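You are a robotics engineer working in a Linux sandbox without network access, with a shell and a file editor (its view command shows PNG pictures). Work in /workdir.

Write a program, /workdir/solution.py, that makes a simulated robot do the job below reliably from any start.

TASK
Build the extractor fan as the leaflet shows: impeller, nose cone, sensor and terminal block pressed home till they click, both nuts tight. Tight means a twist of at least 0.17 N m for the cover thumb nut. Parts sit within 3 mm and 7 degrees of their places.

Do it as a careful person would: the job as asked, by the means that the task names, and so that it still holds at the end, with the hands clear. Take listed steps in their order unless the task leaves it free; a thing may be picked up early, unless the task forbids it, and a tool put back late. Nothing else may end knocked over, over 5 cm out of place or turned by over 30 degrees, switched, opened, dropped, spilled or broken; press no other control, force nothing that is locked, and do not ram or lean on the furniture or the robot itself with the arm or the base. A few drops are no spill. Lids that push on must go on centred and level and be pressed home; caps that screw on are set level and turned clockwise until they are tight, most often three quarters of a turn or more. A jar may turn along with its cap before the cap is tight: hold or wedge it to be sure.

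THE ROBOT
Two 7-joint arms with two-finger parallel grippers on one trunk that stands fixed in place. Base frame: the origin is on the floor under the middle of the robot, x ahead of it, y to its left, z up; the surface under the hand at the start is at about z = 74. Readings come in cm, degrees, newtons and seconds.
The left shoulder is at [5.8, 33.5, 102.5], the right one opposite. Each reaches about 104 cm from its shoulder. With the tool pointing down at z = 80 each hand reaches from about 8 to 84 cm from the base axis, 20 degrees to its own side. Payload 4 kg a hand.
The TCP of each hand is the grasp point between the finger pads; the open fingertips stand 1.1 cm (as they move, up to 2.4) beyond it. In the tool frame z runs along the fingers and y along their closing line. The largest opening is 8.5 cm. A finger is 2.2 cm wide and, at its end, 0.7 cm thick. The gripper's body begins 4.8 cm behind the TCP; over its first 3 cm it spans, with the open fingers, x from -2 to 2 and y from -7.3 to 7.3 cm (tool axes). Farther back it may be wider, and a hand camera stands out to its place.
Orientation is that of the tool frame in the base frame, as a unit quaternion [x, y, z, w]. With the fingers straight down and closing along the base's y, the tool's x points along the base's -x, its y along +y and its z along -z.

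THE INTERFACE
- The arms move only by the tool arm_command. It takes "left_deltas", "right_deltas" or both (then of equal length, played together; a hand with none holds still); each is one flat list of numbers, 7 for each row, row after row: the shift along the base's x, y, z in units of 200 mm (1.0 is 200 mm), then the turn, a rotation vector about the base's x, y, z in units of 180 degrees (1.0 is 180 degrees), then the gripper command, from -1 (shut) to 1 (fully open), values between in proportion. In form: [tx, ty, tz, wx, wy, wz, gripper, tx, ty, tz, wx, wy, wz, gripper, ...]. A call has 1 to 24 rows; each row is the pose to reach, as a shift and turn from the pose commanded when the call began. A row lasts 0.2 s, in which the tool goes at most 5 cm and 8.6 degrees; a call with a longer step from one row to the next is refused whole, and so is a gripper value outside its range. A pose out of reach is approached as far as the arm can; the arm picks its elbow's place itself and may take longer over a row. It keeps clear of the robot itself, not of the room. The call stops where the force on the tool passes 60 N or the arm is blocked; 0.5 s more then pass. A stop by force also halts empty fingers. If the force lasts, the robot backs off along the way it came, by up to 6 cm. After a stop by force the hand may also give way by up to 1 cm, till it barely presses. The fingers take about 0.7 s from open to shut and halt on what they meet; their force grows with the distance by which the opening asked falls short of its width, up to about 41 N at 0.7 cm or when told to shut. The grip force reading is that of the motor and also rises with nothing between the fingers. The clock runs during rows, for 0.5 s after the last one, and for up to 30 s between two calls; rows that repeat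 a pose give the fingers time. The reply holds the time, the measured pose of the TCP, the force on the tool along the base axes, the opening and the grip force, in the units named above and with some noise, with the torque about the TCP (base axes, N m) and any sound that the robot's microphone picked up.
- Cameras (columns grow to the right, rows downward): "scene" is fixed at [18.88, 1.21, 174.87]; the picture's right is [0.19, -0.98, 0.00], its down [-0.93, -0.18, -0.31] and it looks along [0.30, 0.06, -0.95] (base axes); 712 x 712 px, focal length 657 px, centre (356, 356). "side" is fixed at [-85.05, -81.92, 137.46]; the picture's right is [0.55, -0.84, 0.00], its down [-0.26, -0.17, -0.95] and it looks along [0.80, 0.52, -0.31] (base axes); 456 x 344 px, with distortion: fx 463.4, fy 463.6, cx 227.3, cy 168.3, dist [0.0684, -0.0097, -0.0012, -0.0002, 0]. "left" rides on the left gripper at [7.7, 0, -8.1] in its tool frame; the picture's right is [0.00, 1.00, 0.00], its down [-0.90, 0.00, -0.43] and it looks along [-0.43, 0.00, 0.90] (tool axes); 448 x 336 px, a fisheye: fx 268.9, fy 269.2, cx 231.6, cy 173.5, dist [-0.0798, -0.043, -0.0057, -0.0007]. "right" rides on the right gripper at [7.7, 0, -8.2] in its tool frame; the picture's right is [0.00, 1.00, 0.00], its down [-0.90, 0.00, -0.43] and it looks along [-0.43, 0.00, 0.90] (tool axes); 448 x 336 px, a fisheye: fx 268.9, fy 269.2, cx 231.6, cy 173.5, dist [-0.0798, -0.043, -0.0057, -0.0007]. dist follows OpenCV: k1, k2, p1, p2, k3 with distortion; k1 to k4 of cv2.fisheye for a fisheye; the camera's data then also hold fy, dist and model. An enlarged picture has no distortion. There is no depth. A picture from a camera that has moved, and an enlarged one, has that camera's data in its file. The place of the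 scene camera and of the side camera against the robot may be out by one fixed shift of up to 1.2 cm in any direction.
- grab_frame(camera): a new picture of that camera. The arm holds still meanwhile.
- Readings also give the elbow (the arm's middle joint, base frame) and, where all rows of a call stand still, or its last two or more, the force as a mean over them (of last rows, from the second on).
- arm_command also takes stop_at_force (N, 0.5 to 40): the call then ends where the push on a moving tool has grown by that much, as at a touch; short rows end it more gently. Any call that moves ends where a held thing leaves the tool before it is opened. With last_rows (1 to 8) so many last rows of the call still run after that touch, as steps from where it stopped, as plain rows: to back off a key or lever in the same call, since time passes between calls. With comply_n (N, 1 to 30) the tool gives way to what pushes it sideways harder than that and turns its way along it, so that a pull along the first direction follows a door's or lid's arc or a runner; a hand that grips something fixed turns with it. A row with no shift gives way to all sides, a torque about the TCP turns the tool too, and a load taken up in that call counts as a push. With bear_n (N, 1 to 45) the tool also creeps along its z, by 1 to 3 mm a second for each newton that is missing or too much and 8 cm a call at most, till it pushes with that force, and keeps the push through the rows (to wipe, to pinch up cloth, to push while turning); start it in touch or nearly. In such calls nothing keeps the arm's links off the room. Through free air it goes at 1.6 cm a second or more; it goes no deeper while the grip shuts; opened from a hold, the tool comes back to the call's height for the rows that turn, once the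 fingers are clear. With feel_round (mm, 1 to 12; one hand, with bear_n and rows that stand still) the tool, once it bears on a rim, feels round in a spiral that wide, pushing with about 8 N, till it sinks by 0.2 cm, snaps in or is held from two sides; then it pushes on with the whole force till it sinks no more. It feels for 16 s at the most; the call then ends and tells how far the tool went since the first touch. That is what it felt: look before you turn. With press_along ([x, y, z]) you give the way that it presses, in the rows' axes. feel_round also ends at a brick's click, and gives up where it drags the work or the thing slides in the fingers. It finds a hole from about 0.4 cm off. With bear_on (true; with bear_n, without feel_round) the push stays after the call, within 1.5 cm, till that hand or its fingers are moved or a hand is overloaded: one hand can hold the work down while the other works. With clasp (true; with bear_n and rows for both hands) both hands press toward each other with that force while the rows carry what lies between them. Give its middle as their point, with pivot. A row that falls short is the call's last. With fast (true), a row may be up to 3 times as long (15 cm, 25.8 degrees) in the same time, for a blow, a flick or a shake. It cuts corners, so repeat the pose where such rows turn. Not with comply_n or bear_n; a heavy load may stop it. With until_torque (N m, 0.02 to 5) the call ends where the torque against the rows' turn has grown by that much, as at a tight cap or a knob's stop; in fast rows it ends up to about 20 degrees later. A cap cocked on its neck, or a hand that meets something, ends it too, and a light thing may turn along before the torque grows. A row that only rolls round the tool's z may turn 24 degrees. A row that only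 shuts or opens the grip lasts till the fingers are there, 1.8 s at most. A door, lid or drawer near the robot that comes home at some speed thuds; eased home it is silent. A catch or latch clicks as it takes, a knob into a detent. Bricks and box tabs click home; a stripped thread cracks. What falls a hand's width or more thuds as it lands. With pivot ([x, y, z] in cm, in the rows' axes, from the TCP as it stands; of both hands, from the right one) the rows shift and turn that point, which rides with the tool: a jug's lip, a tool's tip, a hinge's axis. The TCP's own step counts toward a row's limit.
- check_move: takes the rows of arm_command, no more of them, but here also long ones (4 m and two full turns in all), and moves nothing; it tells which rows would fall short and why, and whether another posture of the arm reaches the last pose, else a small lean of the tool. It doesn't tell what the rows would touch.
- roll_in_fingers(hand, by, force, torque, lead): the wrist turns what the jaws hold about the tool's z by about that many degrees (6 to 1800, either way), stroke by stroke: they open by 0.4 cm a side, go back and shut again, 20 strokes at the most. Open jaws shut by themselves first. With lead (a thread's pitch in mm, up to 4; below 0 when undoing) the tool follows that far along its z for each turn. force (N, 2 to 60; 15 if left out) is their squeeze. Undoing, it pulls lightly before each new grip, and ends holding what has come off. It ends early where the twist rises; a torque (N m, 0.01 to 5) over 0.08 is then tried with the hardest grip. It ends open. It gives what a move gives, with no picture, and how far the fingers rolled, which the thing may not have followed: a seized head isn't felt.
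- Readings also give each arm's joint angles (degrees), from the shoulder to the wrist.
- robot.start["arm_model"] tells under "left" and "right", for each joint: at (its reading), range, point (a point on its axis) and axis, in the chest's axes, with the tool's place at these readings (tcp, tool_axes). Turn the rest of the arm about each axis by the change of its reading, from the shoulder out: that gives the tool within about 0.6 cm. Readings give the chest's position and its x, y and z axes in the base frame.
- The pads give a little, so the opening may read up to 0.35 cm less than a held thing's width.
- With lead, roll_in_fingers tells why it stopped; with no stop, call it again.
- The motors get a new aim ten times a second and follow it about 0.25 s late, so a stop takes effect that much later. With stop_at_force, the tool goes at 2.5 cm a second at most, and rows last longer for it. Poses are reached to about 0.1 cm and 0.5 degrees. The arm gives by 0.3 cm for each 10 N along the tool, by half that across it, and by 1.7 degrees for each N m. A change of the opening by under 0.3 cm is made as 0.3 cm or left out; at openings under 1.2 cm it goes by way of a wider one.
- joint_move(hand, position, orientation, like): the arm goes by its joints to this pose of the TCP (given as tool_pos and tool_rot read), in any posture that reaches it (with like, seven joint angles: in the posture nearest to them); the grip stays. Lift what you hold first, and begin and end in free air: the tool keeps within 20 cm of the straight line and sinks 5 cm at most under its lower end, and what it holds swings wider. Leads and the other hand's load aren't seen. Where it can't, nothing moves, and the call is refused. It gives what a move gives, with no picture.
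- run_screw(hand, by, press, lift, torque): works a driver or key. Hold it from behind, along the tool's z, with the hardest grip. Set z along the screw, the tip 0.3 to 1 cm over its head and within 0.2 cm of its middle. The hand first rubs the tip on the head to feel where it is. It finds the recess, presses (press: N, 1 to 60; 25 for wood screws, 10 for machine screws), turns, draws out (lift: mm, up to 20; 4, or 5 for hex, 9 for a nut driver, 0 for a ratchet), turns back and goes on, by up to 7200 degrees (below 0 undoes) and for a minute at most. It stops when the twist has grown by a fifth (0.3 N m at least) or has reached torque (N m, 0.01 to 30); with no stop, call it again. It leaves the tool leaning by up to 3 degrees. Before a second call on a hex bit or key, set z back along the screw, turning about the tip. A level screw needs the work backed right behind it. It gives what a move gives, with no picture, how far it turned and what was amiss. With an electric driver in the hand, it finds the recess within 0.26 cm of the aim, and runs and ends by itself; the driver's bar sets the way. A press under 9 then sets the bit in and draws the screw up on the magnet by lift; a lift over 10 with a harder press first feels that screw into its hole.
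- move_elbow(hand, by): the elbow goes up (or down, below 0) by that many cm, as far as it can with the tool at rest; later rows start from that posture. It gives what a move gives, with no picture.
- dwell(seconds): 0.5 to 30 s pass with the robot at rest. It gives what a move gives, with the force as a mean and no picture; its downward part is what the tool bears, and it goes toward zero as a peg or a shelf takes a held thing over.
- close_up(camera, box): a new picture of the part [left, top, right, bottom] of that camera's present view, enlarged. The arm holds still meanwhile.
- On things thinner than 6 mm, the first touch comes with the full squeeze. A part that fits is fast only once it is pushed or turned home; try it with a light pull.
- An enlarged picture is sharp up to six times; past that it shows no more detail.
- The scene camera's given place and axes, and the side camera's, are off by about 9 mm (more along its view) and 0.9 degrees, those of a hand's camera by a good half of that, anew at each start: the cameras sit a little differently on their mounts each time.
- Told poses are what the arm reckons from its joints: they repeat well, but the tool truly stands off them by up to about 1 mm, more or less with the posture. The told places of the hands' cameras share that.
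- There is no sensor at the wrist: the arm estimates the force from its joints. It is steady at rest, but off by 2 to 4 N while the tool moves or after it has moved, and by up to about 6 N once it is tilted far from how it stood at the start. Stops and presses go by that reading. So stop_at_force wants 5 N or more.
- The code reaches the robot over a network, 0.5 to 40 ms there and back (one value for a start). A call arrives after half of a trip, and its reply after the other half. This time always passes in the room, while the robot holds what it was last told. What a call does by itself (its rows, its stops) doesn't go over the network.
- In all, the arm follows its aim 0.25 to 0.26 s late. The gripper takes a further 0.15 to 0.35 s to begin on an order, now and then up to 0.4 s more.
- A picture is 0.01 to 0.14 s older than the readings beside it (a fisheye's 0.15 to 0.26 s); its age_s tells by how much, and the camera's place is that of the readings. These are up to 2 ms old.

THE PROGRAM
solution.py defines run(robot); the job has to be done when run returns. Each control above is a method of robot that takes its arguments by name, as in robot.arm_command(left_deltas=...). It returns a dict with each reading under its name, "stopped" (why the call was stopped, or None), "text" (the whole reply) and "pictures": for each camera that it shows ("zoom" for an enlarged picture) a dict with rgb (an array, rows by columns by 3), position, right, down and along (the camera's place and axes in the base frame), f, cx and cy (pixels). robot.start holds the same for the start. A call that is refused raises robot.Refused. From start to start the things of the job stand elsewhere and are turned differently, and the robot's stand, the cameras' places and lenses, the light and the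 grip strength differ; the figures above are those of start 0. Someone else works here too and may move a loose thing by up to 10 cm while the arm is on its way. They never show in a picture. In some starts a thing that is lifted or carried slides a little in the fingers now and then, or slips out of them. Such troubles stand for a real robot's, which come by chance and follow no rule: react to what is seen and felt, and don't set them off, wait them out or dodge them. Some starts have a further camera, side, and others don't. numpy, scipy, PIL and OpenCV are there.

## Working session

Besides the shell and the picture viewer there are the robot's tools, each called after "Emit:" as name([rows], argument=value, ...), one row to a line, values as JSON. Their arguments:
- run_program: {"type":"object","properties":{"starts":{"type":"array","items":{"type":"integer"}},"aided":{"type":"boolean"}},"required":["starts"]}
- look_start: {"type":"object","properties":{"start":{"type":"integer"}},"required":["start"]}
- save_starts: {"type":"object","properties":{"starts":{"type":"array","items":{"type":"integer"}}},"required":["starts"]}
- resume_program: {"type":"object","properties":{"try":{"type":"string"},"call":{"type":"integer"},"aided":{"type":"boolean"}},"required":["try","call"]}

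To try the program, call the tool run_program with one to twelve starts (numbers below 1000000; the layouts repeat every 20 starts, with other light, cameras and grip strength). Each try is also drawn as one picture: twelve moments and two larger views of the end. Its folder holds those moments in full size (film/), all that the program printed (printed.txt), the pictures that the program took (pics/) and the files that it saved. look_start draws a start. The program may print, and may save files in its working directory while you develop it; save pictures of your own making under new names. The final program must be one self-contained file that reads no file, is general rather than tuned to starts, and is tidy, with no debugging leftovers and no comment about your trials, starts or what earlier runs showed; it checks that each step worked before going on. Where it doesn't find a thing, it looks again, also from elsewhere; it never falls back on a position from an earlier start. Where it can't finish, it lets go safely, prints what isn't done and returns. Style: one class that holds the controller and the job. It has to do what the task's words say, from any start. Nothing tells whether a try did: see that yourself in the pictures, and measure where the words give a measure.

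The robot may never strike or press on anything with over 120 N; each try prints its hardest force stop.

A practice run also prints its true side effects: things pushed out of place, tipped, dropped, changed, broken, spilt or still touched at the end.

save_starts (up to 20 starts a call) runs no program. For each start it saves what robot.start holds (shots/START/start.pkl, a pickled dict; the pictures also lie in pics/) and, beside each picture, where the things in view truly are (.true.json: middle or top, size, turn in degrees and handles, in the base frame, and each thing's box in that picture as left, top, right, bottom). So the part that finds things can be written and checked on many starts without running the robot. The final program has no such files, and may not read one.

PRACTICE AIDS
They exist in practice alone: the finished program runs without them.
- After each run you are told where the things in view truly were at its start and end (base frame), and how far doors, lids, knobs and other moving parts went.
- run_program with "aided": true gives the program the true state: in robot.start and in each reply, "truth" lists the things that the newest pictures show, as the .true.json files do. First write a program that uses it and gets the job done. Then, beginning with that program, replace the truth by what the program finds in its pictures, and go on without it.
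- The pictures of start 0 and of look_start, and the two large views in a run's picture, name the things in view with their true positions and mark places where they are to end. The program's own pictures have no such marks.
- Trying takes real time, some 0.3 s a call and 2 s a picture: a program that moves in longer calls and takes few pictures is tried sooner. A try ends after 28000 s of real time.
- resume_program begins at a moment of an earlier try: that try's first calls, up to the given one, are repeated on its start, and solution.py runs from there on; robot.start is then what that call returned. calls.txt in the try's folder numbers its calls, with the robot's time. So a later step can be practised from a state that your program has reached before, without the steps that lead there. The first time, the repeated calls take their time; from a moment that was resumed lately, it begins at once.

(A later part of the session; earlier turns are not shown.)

```bash
cd /workdir && cat dev/core.py | sed -n 520,1000p
```

```text
    def clearance(self, points, ignore=()):
        """The least distance from points to the things that are known, up to 3 cm."""
        least = 3.
        for name, pose in self.where.items():
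            if name not in ignore:
                model = SHAPES[name]
                local = carry(inv(pose), points)
                local = local[norm(local - (0, 0, model.height / 2)) < model.radius + 3]
                if len(local):
                    least = min(least, distance(local, model.bulk))
        return least

    def route(self, hand, goal):
        """The lowest way to a pose that the arm can follow with its hand and load clear; None if there is none."""
        points = np.vstack([wire(gripper(w)) for w in (self.read(hand, 'opening'), self.asked[hand])])
        if self.held[hand]:
            points = np.vstack([points, hull(self.held[hand].name, self.held[hand].pose)])
        start = self.aim[hand]
        for height in np.arange(min(start[2, 3], goal[2, 3]), self.table + 40, 1.5):
            leave, arrive = (shift(z=max(height - pose[2, 3], 0)) @ pose for pose in (start, goal))
            midway = (leave + arrive)[:3, 3] / 2
            for stations in ([leave, arrive], [leave, pointing_down(midway, self.bearing(hand, midway)), arrive]):
                swept = (carry(pose, points) for pose in [leave, arrive] + path(stations, 1.5))
                if all(p[:, 2].min() > self.table + HEADROOM and self.clearance(p) > 1.2 for p in swept):
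                    poses = path([start] + stations + [goal], 2 if self.held[hand] else 3)
                    if self.rehearse(hand, self.read(hand, 'joint angles'), poses) < 1:
                        return poses
        return None

    def travel(self, hand, goal, opening=None):
        """Goes to a pose, with the other arm out of the way."""
        for other in self.busy - {hand}:
            self.park(other)
        if opening is not None:
            self.asked[hand] = float(np.clip(opening, 0, 8.5))
        poses = self.route(hand, goal)
        if not poses:
            self.unwind(hand)
            poses = self.route(hand, goal)
        self.busy = {hand}
        stopped = self.follow(hand, poses)['stopped'] if poses else 'no way'
        if stopped:
            self.barred += [goal] * ('blocked' in stopped)
            raise Mishap(f'the way of the {hand} hand is barred')
        reached = self.pose(hand)
        if norm((reached - goal)[:3, 3]) > 1 or norm(turn_between(reached, goal)) > 4:
            raise Mishap(f'the {hand} hand did not get where it was sent')

    def unwind(self, hand):
        """Rises and takes the parked posture joint by joint."""
        self.move(hand, shift(z=max(self.table + 26 - self.aim[hand][2, 3], 0)) @ self.aim[hand])
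        self.call('joint_move', hand=hand, position=self.home[hand][:3, 3].tolist(), like=HOME.tolist(),
                  orientation=Rotation.from_matrix(self.home[hand][:3, :3]).as_quat().tolist())
        self.aim[hand] = self.pose(hand)

    def park(self, hand):
        self.asked[hand] = 8.5
        poses = self.route(hand, self.home[hand])
        if poses:
            self.follow(hand, poses)
        if np.abs(self.read(hand, 'joint angles') - HOME).max() > 30:
            self.unwind(hand)
        self.busy.discard(hand)

    def back_off(self, hand, opening, height=3.):
        """Lets go and rises."""
        self.held[hand] = None
        self.grip(hand, opening)
        self.move(hand, shift(z=height) @ self.aim[hand], 1.5)

    # ------------------------------------------------------------ seeing

    def picture(self, hand, point, size):
        """An enlarged picture, about `size` cm wide, of the place round a point."""
        if not self.still:
            self.call('dwell', seconds=.5)
        lens = self.lens[hand]
        local = carry(inv(self.pose(hand) @ self.mount[hand]), point)
        square = local[:2] + size / 2 * np.array([[-1, -1], [1, -1], [1, 1], [-1, 1]])
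        matrix = np.array([[lens['f'], 0, lens['cx']], [0, lens['fy'], lens['cy']], [0, 0, 1]])
        u, v = cv2.fisheye.distortPoints(square[None] / local[2], matrix, np.array(lens['dist']))[0].T
        rows, columns = lens['rgb'].shape[:2]
        left, top = np.clip([max(u[0], u[3]), max(v[0], v[1])], 0, [columns - 40, rows - 40])
        right, bottom = np.clip([min(u[1], u[2]), min(v[2], v[3])], [left + 40, top + 40], [columns, rows])
        reply = self.call('close_up', camera=hand, box=[int(left), int(top), int(right), int(bottom)])
        shot = reply['pictures']['zoom']
        camera = shift(*shot['position'])
        camera[:3, :3] = Rotation.from_matrix(np.c_[shot['right'], shot['down'], shot['along']]).as_matrix()
        tool = camera @ inv(MOUNT)
        self.bias[hand] = np.eye(4)
        told = self.pose(hand)
        self.bias[hand] = frame(tool[:3, 3] - told[:3, 3], turn_between(told, tool))
        image = cv2.GaussianBlur(10 * np.sqrt(shot['rgb'].astype(np.float32) + 4), (0, 0), .8)
        return Record(hand=hand, tool=tool, rgb=shot['rgb'], image=image, f=shot['f'],
                      centre=np.array([shot['cx'], shot['cy']]) - .5, opening=self.read(hand, 'opening'),
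                      noise=float(np.median(norm(np.diff(image, axis=1)))) / np.sqrt(3))

    def camera(self, view):
        return view.tool @ self.mount[view.hand]

    def project(self, view, points):
        local = carry(inv(self.camera(view)), points)
        return local[:, :2] / np.maximum(local[:, 2:], 1e-3) * view.f + view.centre, local[:, 2]

    def sample(self, image, pixels):
        pixels = pixels.astype(np.float32)
        return cv2.remap(image, pixels[..., 0], pixels[..., 1], cv2.INTER_LINEAR,
                         borderMode=cv2.BORDER_REPLICATE)

    def screened(self, eye, points, name):
        """Which points another known thing hides from an eye."""
        return np.any([hidden(carry(inv(pose), points), carry(inv(pose), eye), SHAPES[other].bulk, .06)
                       for other, pose in self.where.items() if other != name] + [np.zeros(len(points))], axis=0)

    def in_sight(self, view, points, name):
        """Which points lie in the picture, behind neither the hand, its load nor another known thing."""
        eye = self.camera(view)[:3, 3]
        pixels, depth = self.project(view, points)
        seen = (depth > 1) & (pixels > 5).all(1) & (pixels < np.array(view.image.shape[1::-1]) - 6).all(1)
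        screens = [(view.tool, gripper(view.opening)[:7], .05)]
        load = self.held[view.hand]
        if load and load.name != name:
            screens.append((view.tool @ load.pose, SHAPES[load.name].bulk, -.1))
        for pose, solids, slack in screens:
            seen &= ~hidden(carry(inv(pose), points), carry(inv(pose), eye), solids, slack)
        return seen & ~self.screened(eye, points, name)

    def match(self, view, name, pose, window):
        """Pairs a thing's edge samples with the picture's edges up to `window` cm beside them."""
        edges = outline(SHAPES[name], carry(inv(pose), self.camera(view)[:3, 3]))
        edges = edges[self.in_sight(view, carry(pose, edges[:, :3]), name)]
        pixels, depth = self.project(view, carry(pose, edges[:, :3]))
        along, bright = (self.project(view, carry(pose, edges[:, :3] + .01 * edges[:, i:i + 3]))[0] - pixels
                         for i in (3, 6))
        if len(edges) == 0:
            return Record(view=view, points=np.zeros((0, 3)), planes=np.zeros((0, 3)),
                          weights=np.zeros(0), offsets=np.zeros(0), sought=0, pixel=1.)
        along /= norm(along)[:, None] + 1e-9
        across = along[:, ::-1] * (-1, 1)
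        pixel = np.median(depth) / view.f
        reach = max(3, int(window / pixel) + 2)
        steps = np.arange(-reach - 1, reach + 2)
        line = pixels[:, None] + steps[:, None] * across[:, None]
        profile = sum(self.sample(view.image, line + k * along[:, None]) for k in range(-2, 3)) / 5
        slope = (profile[:, 2:] - profile[:, :-2]) / 2
        strength = norm(slope) / np.sqrt(3)
        strength[slope.sum(2) * (bright * across).sum(1)[:, None] < 0] = 0
        before, here, after = strength[:, :-2], strength[:, 1:-1], strength[:, 2:]
        steps = steps[2:-2]
        peaks = (here >= before) & (here > after) & (here > max(.6, 1.5 * view.noise))
        merit = peaks * np.sqrt(here) * np.exp(-(steps / reach) ** 2)
        found = np.nonzero(merit.max(1) > 0)[0]
        best = merit.argmax(1)[found]
        before, here, after = before[found, best], here[found, best], after[found, best]
        offsets = steps[best] + .5 * (before - after) / np.minimum(before - 2 * here + after, -1e-6)
        across = across[found]
        spots = (pixels[found] + offsets[:, None] * across - view.centre) / view.f
        planes = np.c_[across, -(across * spots).sum(1)]
        return Record(view=view, points=edges[found, :3], planes=planes / norm(planes)[:, None],
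                      weights=np.minimum(here / 4, 1), offsets=offsets * pixel,
                      sought=len(edges), pixel=pixel)

    def adjust(self, matches, pose, guess, spread, window, axes, calibrate=False):
        """Least squares of the matches for a pose near `guess`, and for the camera's mount if asked."""
        hand = matches[0].view.hand
        stiffness = 1 / np.r_[spread, (1, 1, 1, 2, 2, 2) if calibrate else [1e-6] * 6] ** 2
        for _ in range(6):
            astray = inv(MOUNT) @ self.mount[hand]
            prior = np.r_[axes.T @ (pose[:3, 3] - guess[:3, 3]), axes.T @ turn_between(guess, pose),
                          calibrate * astray[:3, 3], calibrate * turn_between(np.eye(4), astray)]
            normal, gradient = np.diag(stiffness), stiffness * prior
            for match in matches:
                camera = self.camera(match.view)
                points = carry(pose, match.points)
                local, planes = carry(inv(camera), points), match.planes @ camera[:3, :3].T
                errors = (local * match.planes).sum(1)
                slopes = np.hstack([planes @ axes, np.radians(np.cross(points - pose[:3, 3], planes) @ axes),
                                    -match.planes, np.radians(np.cross(match.planes, local))])
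                scale = max(window / 4, match.pixel / 2)
                weights = match.weights / (scale ** 2 + errors ** 2) * min(1, 30 / max(len(errors), 1))
                normal += slopes.T @ (weights[:, None] * slopes)
                gradient += slopes.T @ (weights * errors)
            change = -np.linalg.solve(normal, gradient)
            position = pose[:3, 3] + axes @ change[:3]
            pose = turn(*axes @ change[3:6]) @ pose
            pose[:3, 3] = position
            if calibrate:
                self.mount[hand] = self.mount[hand] @ frame(change[6:9], change[9:])
        return pose

    def fit(self, views, name, guess, spread=RESTING, window=.3, axes=np.eye(3), calibrate=False):
        """Refines a pose; also returns the share of the visible edges that the pictures bear out."""
        pose = guess
        for width in np.geomspace(window, .05, 5):
            matches = [self.match(view, name, pose, width) for view in views]
            pose = self.adjust(matches, pose, guess, spread, width, axes, calibrate)
        matches = [self.match(view, name, pose, .1) for view in views]
        close = sum((np.abs(m.offsets) < max(.04, m.pixel)).sum() for m in matches)
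        return pose, close / max(sum(m.sought for m in matches), 20)

    def tint(self, hand, rgb, hue):
        """How well each pixel shows a hue, from 0 to 1."""
        hsv = cv2.cvtColor((rgb / self.white[hand]).astype(np.float32), cv2.COLOR_RGB2HSV)
        width = 12 if hue < 90 else 35
        return (np.clip(2 - np.abs(wrap(hsv[..., 0] - hue)) / width * 1.5, 0, 1)
                * np.clip((hsv[..., 1] - .25) / .25, 0, 1))

    def top_view(self, view, hue, corner, count, grain):
        """Edge directions and colour of a picture, laid out on a level grid from a corner."""
        camera = self.camera(view)
        lens = np.array([[view.f, 0, view.centre[0]], [0, view.f, view.centre[1]], [0, 0, 1]])
        warp = lens @ camera[:3, :3].T @ np.c_[[grain, 0, 0], [0, grain, 0], corner - camera[:3, 3]]
        blur = max(.3, .4 * grain * view.f / (camera[2, 3] - corner[2]))

        def flatten(image):
            return cv2.warpPerspective(cv2.GaussianBlur(image, (0, 0), blur), warp, (count, count),
                                       flags=cv2.INTER_LINEAR | cv2.WARP_INVERSE_MAP)

        valid = cv2.erode(flatten(np.ones(view.image.shape[:2], np.float32)), np.ones((5, 5))) > .99
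        image = flatten(view.image)
        dx, dy = (cv2.Sobel(image, cv2.CV_32F, i, 1 - i, scale=1 / 8) * valid[..., None] for i in (1, 0))
        xx, yy, xy = (cv2.GaussianBlur(p.mean(2), (0, 0), .8) for p in (dx * dx, dy * dy, dx * dy))
        power = xx + yy + 1 + 4 * (np.median((xx + yy)[valid]) if valid.any() else 0)
        colour = 0 * xx if hue is None else self.tint(view.hand, flatten(view.rgb.astype(np.float32)), hue)
        return np.dstack([(xx - yy) / power, 2 * xy / power, colour]).astype(np.float32)

    def template(self, model, pose, eye, origin, margin):
        """What top_view shows of a shape at a pose, `margin` pixels each way from an origin."""
        edges = outline(model, carry(inv(pose), eye))
        rays = [carry(pose, points) - eye for points in (edges[:, :3], edges[:, :3] + .01 * edges[:, 3:6])]
        spots, ahead = (((eye + ray * (origin[2] - eye[2]) / ray[:, 2:]) - origin)[:, :2] for ray in rays)
        angles = 2 * np.arctan2(*(ahead - spots).T[::-1])
        cells = np.clip(np.round(spots / model.grain).astype(np.int32) + margin, 0, 2 * margin)
        result = np.zeros((2 * margin + 1, 2 * margin + 1, 3), np.float32)
        np.add.at(result, (cells[:, 1], cells[:, 0]), -np.c_[np.cos(angles), np.sin(angles), 0 * angles] / len(cells))
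        if model.hue is not None:
            inside = cv2.fillConvexPoly(np.zeros(result.shape[:2], np.float32), cv2.convexHull(cells), 1)
            around = cv2.dilate(inside, np.ones((9, 9))) - cv2.dilate(inside, np.ones((3, 3)))
            result[..., 2] = inside / inside.sum() - around / max(around.sum(), 1)
        return result

    def scan(self, view, name, rest, centre, reach, count=1, fine=False):
        """The best (score, pose) pairs for a thing that lies in a rest pose within reach of a point."""
        model = SHAPES[name]
        eye, grain = self.camera(view)[:3, 3], model.grain
        core = middle(name, rest)
        rest = shift(*-core) @ rest
        margin = int(1.4 * model.radius / grain) + 6
        tiles = int(np.ceil(reach / (45 * grain)))
        tile = 2 * int(reach / tiles / grain) + 1
        corner = np.r_[centre[:2] - (tiles * tile // 2 + margin) * grain, centre[2] + core[2]]
        features = self.top_view(view, model.hue, corner, tiles * tile + 2 * margin, grain)
        period = model.period if rest[2, 2] > .9 else 360
        yaws = np.arange(0, period or 1, np.degrees((2 if fine else 6) * grain / model.radius))
        scores = np.zeros((len(yaws), tiles * tile, tiles * tile), np.float32)
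        for i in range(0, tiles * tile, tile):
            for j in range(0, tiles * tile, tile):
                patch = features[i:i + tile + 2 * margin, j:j + tile + 2 * margin]
                origin = corner + grain * np.array([j + margin + tile // 2, i + margin + tile // 2, 0])
                if patch[margin:-margin, margin:-margin].any():
                    for k, yaw in enumerate(yaws):
                        template = self.template(model, shift(*origin) @ turn(z=yaw) @ rest, eye, origin, margin)
                        scores[k, i:i + tile, j:j + tile] = cv2.matchTemplate(patch, template, cv2.TM_CCORR)
        best, found = scores.max(0), []
        for _ in range(count):
            _, score, _, (j, i) = cv2.minMaxLoc(best)
            spot = corner + grain * np.array([j + margin, i + margin, 0])
            if fine:
                found.append((score, shift(*spot) @ turn(z=yaws[scores[:, i, j].argmax()]) @ rest))
            else:
                found += self.scan(view, name, shift(*core) @ rest, np.r_[spot[:2], centre[2]], 8 * grain, fine=True)
            cv2.circle(best, (j, i), 15, -1, -1)
        return sorted(found, key=first, reverse=True)

    def marks(self, view, name, pose):
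        """The share of a part's top face that is not of its body's colour; None if out of sight."""
        model = SHAPES[name]
        half = model.solids[0].outer * np.ones(2)
        grid = np.meshgrid(np.linspace(-.3, .3, 7) * half[0], np.linspace(-.8, .8, 60) * half[1], model.height)
        points = carry(pose, np.stack(grid, -1).reshape(-1, 3))
        toward = self.camera(view)[:3, 3] - points.mean(0)
        seen = self.in_sight(view, points, name)
        if pose[:3, 2] @ toward / norm(toward) < .25 or seen.mean() < .6:
            return None
        rgb = self.sample(cv2.GaussianBlur(view.rgb, (0, 0), 1.2), self.project(view, points[seen])[0][None])[0]
        rgb = rgb / self.white[view.hand]
        redness = (rgb[:, 0] - rgb[:, 2]) / (rgb.sum(1) + 30)
        return float(np.mean(redness < max(.55 * np.percentile(redness, 85), .08)))

    def overview(self, hand, centre):
        """A wide picture of a place on the table from high above it, or as nearly so as the arm reaches."""
        tool = pointing_down((0, 0, 0), 0, 14)
        tool[:3, 3] = np.r_[centre[:2], self.table + 43] - carry(tool, MOUNT[:3, 3])
        while self.strain(hand, tool) > .9:
            tool[:2, 3] += .1 * ((42, 25 * SIDE[hand]) - tool[:2, 3])
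        self.travel(hand, tool, 8.5)
        return self.picture(hand, np.r_[centre[:2], self.table], 44)

    def look(self, hand, name, centre, bearing):
        """A picture of a part from close by, as nearly from a bearing as room and reach allow."""
        radius, options = SHAPES[name].radius, []
        for aside, askew, rise in product((0, -30, 30), (0, -35, 35, -70, 70), (0, 4, 8)):
            eye = carry(shift(*centre) @ turn(z=bearing + aside), (11, 0, max(15.5, 2.2 * radius) + rise))
            tool = pointing_down((0, 0, 0), bearing + aside + askew)
            tool[:3, 3] = eye - carry(tool, MOUNT[:3, 3])
            further = abs(aside) / 30 + abs(askew) / 100 + rise / 8 + self.screened(eye, centre[None], name)[0] * 3
            options.append((further + self.cost(hand, tool, 8.5), tool))
        cost, tool = min(options, key=first)
        if cost >= 10:
            raise Mishap(f'the {name} is out of reach')
        self.travel(hand, tool, 8.5)
        return self.picture(hand, centre, 2 * radius + 3.5)

    # ------------------------------------------------------------ finding

    def floor(self, point):
        """The height of what a loose part lies on at a point."""
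        supports = [('parts tray', (11.1, 14.1), TRAY_FLOOR), ('cover tray', (11.1, 14.1), TRAY_FLOOR),
                    ('plate', (8.5, 8.5), 7.3 if 'cover' in self.seated else .5)]
        for name, half, height in supports:
            if name in self.where and (np.abs(carry(inv(self.where[name]), point)[:2]) < half).all():
                return self.table + height
        return self.table

    def landmark(self):
        """What shows where the plate is, and its pose on the plate."""
        return ('cover', self.seated['cover']) if 'cover' in self.seated else ('plate', np.eye(4))

    def note_plate(self, plate):
        self.where['plate'] = plate
        self.where.update({name: plate @ place for name, place in self.seated.items()})

    def find_plate(self, hand):
        """Finds the plate from high above; returns the picture."""
        name, seat = self.landmark()
        known = self.where.get('plate', shift(50, 2, self.table))
        for offset in ((0, 0), (0, 18), (0, -18), (15, 0), (-15, 0)):
            centre = np.r_[known[:2, 3] + offset, self.table]
            view = self.overview(hand, centre)
            score, pose = self.scan(view, name, seat, centre, 20, 2)[0]
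            if score > .45:
                pose = self.fit([view], name, pose, RESTING if hand in self.table_for else FREE, .6)[0] @ inv(seat)
                backwards = name == 'cover' and pose[:, 0] @ known[:, 0] < 0
                self.note_plate(pose @ turn(z=180 * backwards))
                return view
        raise Mishap('the back plate was not found')

    def calibrate(self, hand):
        """Finds the true mount of a hand's camera from views of the plate all round."""
        self.mount[hand] = MOUNT
        view = self.find_plate(hand)
        plate = self.where['plate']
        matches = [self.match(view, 'plate', plate, .1)]
        for offset, heading, lean, sway in (((0, 0, 24), 0, 0, 0), ((-3, 0, 15), 0, 25, 0),
                                            ((0, 0, 13), 80, 0, 0), ((0, 5, 16), 0, 0, -15),
                                            ((0, 0, 13), 0, 0, 0), ((0, -5, 16), 0, 0, 15),
                                            ((0, 0, 13), -80, 0, 0)):
            tools = (pointing_down(plate[:3, 3] + offset, k * heading, k * lean) @ turn(x=k * sway)
                     for k in (1, .7, .4, 0))
            tool = next((tool for tool in tools if self.strain(hand, tool) < .9), None)
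            if tool is None:
                continue
            self.travel(hand, tool)
            view = self.picture(hand, plate[:3, 3] + (0, 0, 2), 22)
            seen = self.scan(view, 'plate', np.eye(4), plate[:3, 3], 2.5, fine=True)[0][1]
            seen, share = self.fit([view], 'plate', seen, FREE, .6)
            if share > .35:
                matches.append(self.match(view, 'plate', seen, .1))
                plate = self.adjust(matches, plate, plate, (2, 2, 2, .2, .2, 10), .3, np.eye(3), True)
        views = [match.view for match in matches]
        plate, share = self.fit(views, 'plate', level(plate, plate[2, 3]), (2, 2, 2, .02, .02, 10), .2,
                                calibrate=True)
        if share < .6 or len(views) < 5:
            raise Mishap(f'the views of the {hand} camera do not agree')
        self.note_plate(plate)
        self.table = self.table_for[hand] = plate[2, 3]
        pixels, _ = self.project(views[1], carry(plate, circle(4.74, 4.13)[:, :3]))
        white = np.median(self.sample(views[1].rgb, pixels[None])[0], axis=0)
        self.white[hand] = white / white.mean()

    def find_tray(self, hand):
        """The pose of the tray on a hand's side of the plate, and a picture of it."""
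        for ahead, aside in ((3, 27), (3, 40), (15, 27), (-9, 27)):
            centre = self.where['plate'][:3, 3] + (ahead, SIDE[hand] * aside, 0)
            view = self.overview(hand, centre)
            score, pose = self.scan(view, 'parts tray', np.eye(4), centre, 12, 2)[0]
            if score > .7:
                return self.fit([view], 'parts tray', pose)[0], view
        raise Mishap(f'the tray on the {hand} was not found')

    def sightings(self, view, name, centre, reach, ways):
        """(score, pose) of the places that look like a part lying in one of some ways, the best first."""
        centre = np.r_[centre[:2], self.floor(centre)]
        fixtures, found = [other for other in self.where if other not in STEPS], []
        for score, pose in (pair for rest in ways for pair in self.scan(view, name, rest, centre, reach, 3)):
            point = middle(name, pose)
            floor = self.floor(point)
            taken = self.clearance([np.r_[point[:2], floor + .7]], fixtures) < .3
            found.append((score * (.4 if taken else 1), grounded(name, pose, floor)))
        return sorted(found, key=first, reverse=True)

    def take_stock(self, tray, pose, view):
        """Notes where a tray and its parts lie; a larger part claims its place before a smaller one."""
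        self.where[tray] = pose
        angle = max((0, 90, 180, 270), key=lambda angle: (pose @ turn(z=angle))[0, 0])
        self.where['behind ' + tray] = pose @ turn(z=angle) @ shift(x=18 if angle % 180 else 15) @ turn(y=27)
        names = [name for name in STEPS if STEPS[name].tray == tray and name not in self.seated]
        for name in names:
            self.where.pop(name, None)
        for name in sorted(names, key=lambda name: -SHAPES[name].radius):
            score, seen = self.sightings(view, name, pose[:3, 3], 20, rests(name)[:1])[0]
            if score > (.55 if SHAPES[name].hue is None else .7):
                self.where[name] = self.fit([view], name, seen, window=.4)[0]
        if 'timer board' in self.where:
            self.where.setdefault('holder', self.where['timer board'])

    def search(self, hand, name):
        """Looks for a part wherever and however it may lie, first round where it was last."""
        home, plate = self.where[STEPS[name].tray][:3, 3], self.where['plate'][:3, 3]
        tried = []
        for centre in (self.last_seen, home, plate, home + (0, 22 * SIDE[hand], 0), home - (16, 0, 0),
                       plate - (18, 0, 0), plate + (18, 0, 0), home + (16, 0, 0), 2 * plate - home):
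            view = self.overview(hand, centre)
            points = [middle(name, pose) for score, pose in self.sightings(view, name, centre, 16, rests(name))
                      if score > (.35 if SHAPES[name].hue is None else .55)]
            limit = len(tried) + 3
            for point in points:
                if len(tried) < limit and all(norm((point - other)[:2]) > 1.5 for other in tried):
                    tried.append(point)
                    if self.examine(hand, name, point):
                        return
        raise Mishap(f'the {name} was not found')

    def examine(self, hand, name, centre):
        """Looks at a place from two sides and notes how the part lies there; false if it is not there."""
        bearing, floor = self.bearing(hand, centre), self.floor(centre)
        try:
            views = [self.look(hand, name, centre, bearing + side) for side in (45, -45)]
        except Mishap:
            return False
        among_parts = norm((centre - self.where['plate'][:3, 3])[:2]) < 10
        fits = []
        for rest, lift in product(rests(name), (0, 1, 2, 3, 4) if among_parts else (0, 1)):
            seen = self.scan(views[1], name, rest, np.r_[centre[:2], floor + lift], 2.5, fine=True)[0][1]
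            for guess in (seen,) if abs(rest[2, 2]) > .5 else (seen, turned(name, seen, (0, 0, 180))):
                fits.append(self.fit(views, name, guess, TUMBLED, .6))
        fits.sort(key=second, reverse=True)
        for (guess, _), way in product(fits[:3], range(0, 360, 60)):
            fits.append(self.fit(views, name, turned(name, guess, carry(turn(z=way), (20, 0, 0))), TUMBLED, .6))
        pose, share = max((pair for pair in fits if hull(name, pair[0])[:, 2].min() > self.table - .4),
                          key=second, default=(None, 0))
        if share < .55:
            return False
        resting, resting_share = self.fit(views, name, settled(name, pose, self.floor(middle(name, pose))))
        self.where[name] = resting if resting_share > share - .08 else pose
        return True

    def measure(self, view, name, known):
        """The pose of a loose part that is thought to lie at a known one."""
        centre = middle(name, known)
        seen = self.scan(view, name, shift(z=-centre[2]) @ known, centre, 1.5, fine=True)[0][1]
        guesses = (known, seen) if norm(middle(name, seen) - centre) > .2 else (known,)
        pose, share = max((self.fit([view], name, guess, window=.4) for guess in guesses), key=second)
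        if share < .45 or pose[:3, 2] @ known[:3, 2] < 0:
            raise Mishap(f'the {name} is not where it was')
        return pose

    def check_plate(self, hand, point, size):
        """Measures the plate afresh round a point."""
        name, seat = self.landmark()
        view = self.picture(hand, point, size)
        pose, share = self.fit([view], name, level(self.where['plate'], self.table_for[hand]) @ seat,
                               (.5, .5, .02, .05, .05, 2), .4)
        if share < .45:
            raise Mishap('the back plate is not where it was')
        self.note_plate(pose @ inv(seat))

    def check_load(self, hand):
        """Measures how the part sits in the fingers, where it may have slid."""
        load = self.held[hand]
```

```bash
cd /workdir && cat dev/core.py | sed -n 1000,1500p
```

```text
        load = self.held[hand]
        name = load.name
        view = self.picture(hand, middle(name, self.pose(hand) @ load.pose), 2 * SHAPES[name].radius + 2)
        known, axes = view.tool @ load.pose, view.tool[:3, :3]
        pose, share = self.fit([view], name, known, (.3, .05, .01, .3, .3, 2), .3, axes)
        if norm(middle(name, pose) - middle(name, known)) > .1 or share < .45:
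            pose, share = self.fit([view], name, known, (.1, .05, .5, .5, 5, 2), .8, axes)
        if share < .4:
            raise Mishap(f'the {name} sits askew in the fingers')
        load.pose = inv(view.tool) @ pose

    def find_top(self, hand, name):
        """Looks at the faces that may be a part's top till it sees the marks; what is left is the hidden one."""
        known = self.where[name]
        poses = [turned(name, known, angle * known[:3, 0])
                 for angle in ((0, 180, 90, 270) if name == 'terminal block' else (0, 180))]
        unseen = [pose for pose in poses if pose[2, 2] < -.35]
        for pose in (pose for pose in poses if pose[2, 2] >= -.35):
            centre = middle(name, pose)
            view = self.look(hand, name, centre, self.bearing(hand, centre) if pose[2, 2] > .9 else azimuth(pose[:, 2]))
            pose = self.measure(view, name, pose)
            marks = self.marks(view, name, pose)
            if marks is None:
                unseen.append(pose)
            elif marks > .12:
                unseen = [pose]
                break
        if not unseen:
            raise Mishap(f'the top of the {name} was not found')
        self.where[name] = unseen[0]

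    # ------------------------------------------------------------ planning

    def effort(self, hand, tool):
        """Near 0 for an easy posture, 10 for one that is not possible."""
        strain = self.strain(hand, tool)
        return 2 * strain ** 2 if strain < .9 else 10

    def crowding(self, tool, opening, ignore):
        """Near 0 with room round the hand, 10 and more where it touches something."""
        points = carry(tool, wire(gripper(opening)))
        lowest = points[points[:, 2].argmin()]
        room = self.clearance(points, ignore) if lowest[2] > self.floor(lowest) else -1
        return 10 - room if room < .05 else .3 / room

    def cost(self, hand, tool, opening, ignore=()):
        crowding = self.crowding(tool, opening, ignore)
        return crowding if crowding >= 10 else crowding + self.effort(hand, tool)

    def placing(self, hand, name, grip, width, per_degree=0.):
        """(cost, twin) of the best way to seat a part that lies in the hand at the pose `grip`."""
        options = []
        for twin in twins(name):
            tool = self.where['plate'] @ STEPS[name].seat @ twin @ inv(grip)
            cost = self.cost(hand, tool, width + .7, [name, 'motor', 'impeller'])
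            options.append((cost + per_degree * norm(turn_between(self.pose(hand), tool)), twin))
        return min(options, key=first)

    def off_floor(self, tool, width):
        """A grasp, raised a little where its fingertips would meet the floor."""
        tips = carry(tool, [(x, y, fingertip(width)) for x in (-1.1, 1.1) for y in (-width / 2 - .7, width / 2 + .7)])
        return shift(z=np.clip(max(self.floor(tip) + .1 - tip[2] for tip in tips), 0, 1)) @ tool

    def seating_grasps(self, hand, name, pose):
        """(tool pose, width, further cost) of the grasps from which a part can go straight to its seat."""
        grasps = []
        for (heading, width, height), lean in product(STEPS[name].grips, (0, -12, 12, -24, 24)):
            tip = pointing_down((0, 0, height + 1.1 * np.sin(np.radians(abs(lean)))), heading, lean)
            tool = tip @ shift(z=-fingertip(width))
            further = abs(lean) / 12 + self.placing(hand, name, inv(tool), width)[0]
            grasps += [(self.off_floor(pose @ twin @ tool, width), width, further) for twin in twins(name)]
        return grasps

    def turning_grasps(self, hand, name, pose):
        """Grasps from which a lean of 60 degrees stands a part up, or lays it down if it is upside down."""
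        length, grasps = SHAPES[name].height, []
        waist = max(.44 * length, 1.1)
        spins = range(0, 360, 90) if SHAPES[name].period == 180 else azimuth(-pose[2]) + np.arange(0, 360, 15)
        for spin in spins:
            depth, half, _ = hull(name, turn(z=-spin)).max(0)
            if pose[2, 2] > -.3:
                tip = pointing_down((min(depth - .7, .5), 0, waist), 0, 60)
            else:
                tip = pointing_down((min(depth - 1.1, .3), 0, min(length - .7, waist + .5)), 0, 150)
            tool = pose @ turn(z=spin) @ tip @ shift(z=-fingertip(2 * half))
            if tool[2, 2] < -.45:
                grasps.append((self.off_floor(tool, 2 * half), 2 * half, 5 * abs(tool[2, 1])))
        return grasps

    def flat_grasps(self, hand, name, pose):
        """Grasps of a lying part from straight above, across it or lengthwise."""
        centre, grasps = middle(name, pose), []
        points = hull(name, pose)
        for heading in azimuth(pose[:, 2]) + np.arange(0, 360, 90):
            width = np.ptp(carry(turn(z=-heading), points)[:, 1])
            for height, aside in product((.1, .45) if name != 'timer board' else (.1,), (0, -.45, .45, -.8, .8)):
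                tip = pointing_down(np.r_[centre[:2], points[:, 2].min() + height], heading) @ shift(x=aside)
                grasps.append((self.off_floor(tip @ shift(z=-fingertip(width)), width), width, 2 * aside ** 2))
        return grasps

    def choose(self, hand, name, grasps, pose):
        """The best grasp of a part at a pose, with the opening at which to come in; rather a new one than a tried one."""
        best = Record(cost=np.inf)
        for tool, width, cost in sorted(grasps(hand, name, pose), key=itemgetter(2)):
            cost += norm(turn_between(self.pose(hand), tool)) / 900
            cost += 2 * sum(alike(tool, tried, .7) for tried in self.tried)
            if cost + .3 < best.cost:
                shut = self.crowding(tool, width, [name])
                crowding, gap = min((.3 / gap + max(shut, self.crowding(tool, width + gap, [name])), gap)
                                    for gap in (1.4, .7, .3))
                cost += crowding + (self.effort(hand, tool) if cost + crowding < best.cost else 0)
                if cost < best.cost:
                    best = Record(tool=tool, width=width, opening=width + gap, cost=cost)
        return best

    def free_spots(self, hand, lean):
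        """(cost, tool pose) of the ways to set the load down on a clear part of its tray."""
        load, options = self.held[hand], []
        for x, y in product(np.linspace(-7, 7, 5), np.linspace(-10, 10, 6)):
            spot = carry(self.where[STEPS[load.name].tray], (x, y, 1.))
            if self.clearance(spot + circle(SHAPES[load.name].radius, 0)[:, :3]) < 1.3:
                continue
            for heading in range(-150, 151, 30):
                tool = pointing_down((0, 0, 0), heading, lean)
                tool[:3, 3] = (*(spot - middle(load.name, tool @ load.pose))[:2],
                               self.table + TRAY_FLOOR - hull(load.name, tool @ load.pose)[:, 2].min())
                cost = self.cost(hand, shift(z=.1) @ tool, load.width + 1.4)
                if cost < 10:
                    options.append((cost, tool))
        if not options:
            raise Mishap(f'no room to set the {load.name} down')
        return options

    # ------------------------------------------------------------ handling

    def pick(self, hand, name, grasps):
        """Takes a part, after a last look at it from just above."""
        size = 2 * SHAPES[name].radius + 3
        for _ in range(4):
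            planned = self.where[name]
            grasp = self.choose(hand, name, grasps, planned)
            if grasp.cost >= 10:
                raise Mishap(f'no way to take the {name}')
            rise = hull(name, planned)[:, 2].max() + 1.5 - carry(grasp.tool, wire(gripper(grasp.width)))[:, 2].min()
            back = shift(z=rise / grasp.tool[2, 2])
            self.travel(hand, grasp.tool @ back, grasp.opening)
            centre = middle(name, planned)
            lying = self.where[name] = self.measure(self.picture(hand, centre, size), name, planned)
            if norm(middle(name, lying) - centre) < .4:
                break
        else:
            raise Mishap(f'the {name} does not stay put')
        del self.where[name]
        self.tried.append(grasp.tool)
        tool = shift(*middle(name, lying) - centre) @ grasp.tool
        if SHAPES[name].period == 180 or lying[2, 2] < .9:
            tool = lying @ inv(planned) @ grasp.tool
        self.move(hand, tool @ back)
        self.move(hand, tool, .5, stop_at_force=10)
        if norm(self.pose(hand)[:3, 3] - tool[:3, 3]) > .3:
            raise Mishap(f'the fingers met something at the {name}')
        if abs(self.grip(hand, 0) - grasp.width + .1) > .35:
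            raise Mishap(f'the fingers missed the {name}')
        view = self.picture(hand, middle(name, lying), size - 1)
        grip = inv(view.tool) @ lying
        grip[1, 3] -= middle(name, grip)[1]
        lying, _ = self.fit([view], name, view.tool @ grip, (.2, .2, .01, .1, .1, 3))
        self.held[hand] = Record(name=name, pose=inv(view.tool) @ lying, width=grasp.width, origin=view.tool)
        self.move(hand, shift(z=2) @ self.aim[hand], 1.)

    def put(self, hand, tool):
        """Sets the load down."""
        load = self.held[hand]
        self.travel(hand, shift(z=1.5) @ tool)
        self.move(hand, shift(z=-.3) @ tool, .2, stop_at_force=6)
        self.last_seen = middle(load.name, tool @ load.pose)
        self.where[load.name] = settled(load.name, tool @ load.pose, self.floor(self.last_seen))
        self.back_off(hand, load.width + 1.4)

    def touch(self, hand, name):
        """Sets the shut fingers on top of a part."""
        pose = self.where[name]
        top = np.r_[middle(name, pose)[:2], hull(name, pose)[:, 2].max() + fingertip(0)]
        tool = min((pointing_down(top, heading) for heading in range(-180, 180, 15)), key=lambda tool:
                   self.cost(hand, tool, 0, [name]) + norm(turn_between(self.pose(hand), tool)) / 300)
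        self.travel(hand, shift(z=1.5) @ tool, 0)
        self.move(hand, shift(z=-.6) @ tool, .2, stop_at_force=6)

    def shove(self, hand, name):
        """Pushes a part that is hemmed in to where it has more room, with the shut fingers."""
        points, centre, options = hull(name, self.where[name]), middle(name, self.where[name]), []
        low, top = points[:, 2].min(), points[:, 2].max()
        for heading, height in product(range(0, 360, 15), np.arange(low + .2, top - .12, .25)):
            way = carry(turn(z=heading), (1, 0, 0))
            room = [self.clearance(points + length * way, [name]) for length in (0, .3, .6, 1, 1.5, 2)]
            if min(room) > min(room[0], 0) - .05:
                behind = centre + (((points - centre) @ way).min() - 1.35) * way
                for tool in (pointing_down(np.r_[behind[:2], height + fingertip(0)], heading + k) for k in (0, 180)):
                    end = shift(*2.25 * way) @ tool
                    cost = max(self.cost(hand, tool, 0), self.crowding(end, 0, [name]))
                    cost += 2 * sum(alike(tool, tried, .7) for tried in self.tried)
                    if cost < 10:
                        options.append((cost + (height - low) / 2 - 2 * room[-1], tool, end))
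        if not options:
            raise Mishap(f'no way to get at the {name}')
        _, tool, end = min(options, key=first)
        self.tried.append(tool)
        self.travel(hand, shift(z=top + 1 - low) @ tool, 0)
        if not self.move(hand, tool, .3, stop_at_force=6)['stopped']:
            self.move(hand, end, .3, stop_at_force=8)
        self.move(hand, shift(z=3) @ self.aim[hand], 1.)
        del self.where[name]
        self.last_seen = centre + (end - tool)[:3, 3]
        self.search(hand, name)

    def present(self, hand, name):
        """Shifts and turns a part till it stands and can be taken for its seat."""
        shifted = False
        for _ in range(8):
            if STEPS[name].marked:
                self.find_top(hand, name)
            pose = self.where[name]
            upright, lying = pose[2, 2] > .75, abs(pose[2, 2]) < .5
            grasps = self.seating_grasps if upright else self.turning_grasps
            cost = self.choose(hand, name, grasps, pose).cost
            shifted = (lying and cost > (10 if shifted else 3)
                       and self.choose(hand, name, self.flat_grasps, pose).cost < 10)
            if shifted:
                self.pick(hand, name, self.flat_grasps)
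                grip = self.held[hand].pose
                self.put(hand, min(self.free_spots(hand, 0), key=lambda spot: spot[0] + self.choose(
                    hand, name, grasps, settled(name, spot[1] @ grip, self.table + TRAY_FLOOR)).cost)[1])
            elif cost >= 10:
                self.shove(hand, name)
            elif upright:
                return
            else:
                self.pick(hand, name, grasps)
                self.put(hand, min(self.free_spots(hand, 60), key=first)[1])
        raise Mishap(f'the {name} does not stand up')

    def press(self, hand, name, forces):
        """Presses straight down in stages, till the part clicks, and eases off again."""
        lowest = self.pose(hand)[2, 3] - STEPS[name].depth
        for force in forces:
            if 'snap' in self.heard or self.pose(hand)[2, 3] < lowest:
                break
            way = (self.read(hand, 'ft_force') - (0, 0, force)) / STIFFNESS
            self.move(hand, shift(*np.clip(way, -1, 1)) @ self.aim[hand], .2)
        if 'snap' in self.heard:
            self.clicked.add(name)
        self.move(hand, self.pose(hand), .5)

    def wiggle(self, hand):
        """Circles a little under a growing push, so that the load slides off the lip of its seat and into it."""
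        poses = [turn(z=45 * k)[:3, 0] * .05 * min(3, k, 20 - k) - (0, 0, .3 + .02 * k) for k in range(1, 21)]
        poses = [shift(*offset) @ self.aim[hand] for offset in poses]
        if not self.follow(hand, poses)['stopped']:
            self.aim[hand] = poses[-1]
        self.move(hand, self.pose(hand), .5)

    def insert(self, hand):
        """Lowers the load into its seat, pushes it down and lets go."""
        load = self.held[hand]
        name, job = load.name, STEPS[load.name]
        per_degree = .01 if SHAPES[name].period == 180 else .001
        place = job.seat @ self.placing(hand, name, load.pose, load.width, per_degree)[1]
        hover = 9.3 if name == 'cover' else max(job.depth + 1.3, HEADROOM + .2 - job.seat[2, 3])
        aside, size = (6, 20) if name == 'cover' else (0, 12)

        def goal(height):
            return shift(z=height) @ self.where['plate'] @ place @ inv(load.pose)

        def gap():
            return self.pose(hand)[2, 3] - goal(0)[2, 3]

        for nudge in ((0, 0), (0, 0), (.2, 0), (-.2, 0), (0, .2), (0, -.2)):
            self.travel(hand, shift(*-aside * goal(0)[:2, 0]) @ goal(hover))
            self.check_load(hand)
            self.check_plate(hand, (self.where['plate'] @ place)[:3, 3] + (0, 0, .5), size)
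            nudge = shift(*nudge)
            self.move(hand, goal(hover) @ nudge)
            self.heard.clear()
            if not self.move(hand, goal(job.depth + .3) @ nudge, .5, stop_at_force=8)['stopped']:
                self.move(hand, goal(-.3) @ nudge, .2, stop_at_force=8)
                if gap() > min(job.depth - .3, .7):
                    self.wiggle(hand)
                    self.move(hand, shift(z=-.3 - gap()) @ self.aim[hand], .2, stop_at_force=8)
            if gap() < job.depth - .22:
                break
        else:
            raise Mishap(f'the {name} does not go into its seat')
        if job.clicks or gap() > .12 and SHAPES[name] is not NUT:
            self.press(hand, name, (14, 22, 30) if job.clicks else (10, 18))
        self.seated[name] = place
        self.note_plate(self.where['plate'])
        self.last_seen = middle(name, self.where[name])
        self.back_off(hand, load.width + .7)

    def standing_proud(self, hand, name):
        """How high over its seat a part sits, from a picture."""
        known = self.where[name]
        view = self.picture(hand, middle(name, known), 2 * SHAPES[name].radius + 2.5)
        pose, share = max((self.fit([view], name, shift(z=height) @ known, (.02, .02, .5, 1, 1, 5), .4)
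                           for height in (0, .6)), key=second)
        if share < .45:
            del self.seated[name]
            raise Mishap(f'the {name} is not in its seat')
        return pose[2, 3] - known[2, 3]

    def press_home(self, hand, name):
        """Presses on a seated part with shut fingers till it has clicked or lies down in its seat."""
        clicks = STEPS[name].clicks
        for attempt in range(3):
            if name in self.clicked:
                return
            proud = self.standing_proud(hand, name) > .22
            if attempt == 2 or not (clicks or proud):
                break
            self.touch(hand, name)
            self.press(hand, name, (14, 22, 30, 38) + (46, 53) * clicks)
            self.move(hand, shift(z=2.5) @ self.aim[hand], 1.)
            self.grip(hand, 8.5)
        if proud:
            del self.seated[name]
            raise Mishap(f'the {name} does not go home')

    def screw_on(self, name):
        """Runs a nut down its stud till it sits on the cover, then tightens it."""
        def grip(height, heading=0.):
            return pointing_down(carry(self.where[name], (0, 0, 1.1 + fingertip(2.5) + height)), heading)

        hand = min(SIDE, key=lambda hand: self.strain(hand, grip(0)) + .15 * (hand not in self.busy))
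        heading, resists, gap = 40 - 25 * SIDE[hand], False, .6
        for _ in range(12):
            self.travel(hand, grip(gap + 3, heading), 3.9)
            self.check_plate(hand, self.where[name][:3, 3], 13)
            gap = self.standing_proud(hand, name)
            down = resists and gap < .15
            self.move(hand, grip(gap + 3, heading))
            self.move(hand, grip(gap, heading), .5, stop_at_force=8)
            by, force, torque = (60, 40, TIGHT) if down else (900, 20, .08)
            reply = self.call('roll_in_fingers', hand=hand, by=by, force=force, torque=torque,
                              lead=10 * THREAD_PITCH)
            self.aim[hand] = self.pose(hand)
            self.back_off(hand, 3.9)
            self.aim[hand] = self.pose(hand)
            resists = down or 'twist' in str(reply['stopped'])
            if down and 'twist' in str(reply['stopped']):
                return
        raise Mishap(f'the {name} does not get tight')

    # ------------------------------------------------------------ the job

    def prepare(self):
        """Calibrates each hand on the empty plate and takes stock of the tray on its side."""
        trays = {}
        for hand in sorted(self.busy):
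            self.unwind(hand)
            self.busy.discard(hand)
        for hand in ('right', 'left'):
            self.calibrate(hand)
            trays[hand] = self.find_tray(hand)
        hands = sorted(trays, key=lambda hand: self.scan(
            trays[hand][1], 'impeller', shift(z=TRAY_FLOOR), trays[hand][0][:3, 3], 14)[0][0])
        for hand, tray in zip(hands, ('cover tray', 'parts tray')):
            self.worker[tray] = hand
            self.take_stock(tray, *trays[hand])

    def install(self, name):
        """One attempt at a step of the leaflet, from wherever the part now is."""
        job = STEPS[name]
        hand = self.worker[job.tray]
        if name not in self.where:
            self.search(hand, name)
            place = inv(self.where['plate']) @ self.where[name]
            if norm((place - job.seat)[:2, 3]) < .25 and (place - job.seat)[2, 3] < .8 * job.depth and place[2, 2] > .99:
                self.seated[name] = job.seat @ min(twins(name), key=lambda twin: norm(turn_between(job.seat @ twin, place)))
        if name not in self.seated:
            self.last_seen = middle(name, self.where[name])
            self.present(hand, name)
            self.pick(hand, name, self.seating_grasps)
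            self.insert(hand)
        if SHAPES[name] is NUT:
            self.screw_on(name)
        else:
            self.press_home(hand, name)

    def let_go(self):
        """Puts back what a hand holds, or opens it and lifts it clear."""
        for hand in sorted(self.busy):
            self.aim[hand] = self.pose(hand)
            if self.held[hand]:
                self.put(hand, self.held[hand].origin)
            else:
                self.back_off(hand, max(self.read(hand, 'opening') + 1, 3), 4)

    def look_again(self, name):
        """After a mishap anything may have moved."""
        tray = STEPS[name].tray
        self.find_plate(self.worker[tray])
        self.take_stock(tray, *self.find_tray(self.worker[tray]))
        if name not in self.clicked:
            self.seated.pop(name, None)
            self.where.pop(name, None)

    def persist(self, task, recovery=lambda: None, attempts=6):
        for attempt in range(attempts):
            try:
                if attempt:
                    self.let_go()
                    recovery()
                return task()
            except Mishap as mishap:
                print(f'Trouble: {mishap}.')
        raise Mishap('giving up')

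    def build(self):
        try:
            self.persist(self.prepare, attempts=3)
            for name in list(STEPS)[len(self.finished):]:
                self.last_seen = self.where[STEPS[name].tray][:3, 3]
                self.persist(lambda: self.install(name), lambda: self.look_again(name))
                self.finished.append(name)
        except Mishap:
            with suppress(Mishap):
                self.let_go()
        for hand in sorted(self.busy):
            with suppress(Mishap):
                self.park(hand)
        left_over = [name for name in STEPS if name not in self.finished]
        left_over += [f'click of the {name}' for name in self.finished if STEPS[name].clicks and name not in self.clicked]
        print('Not done: ' + ', '.join(left_over) if left_over else 'The fan is built.')


def run(robot):
    FanBuilder(robot).build()
```

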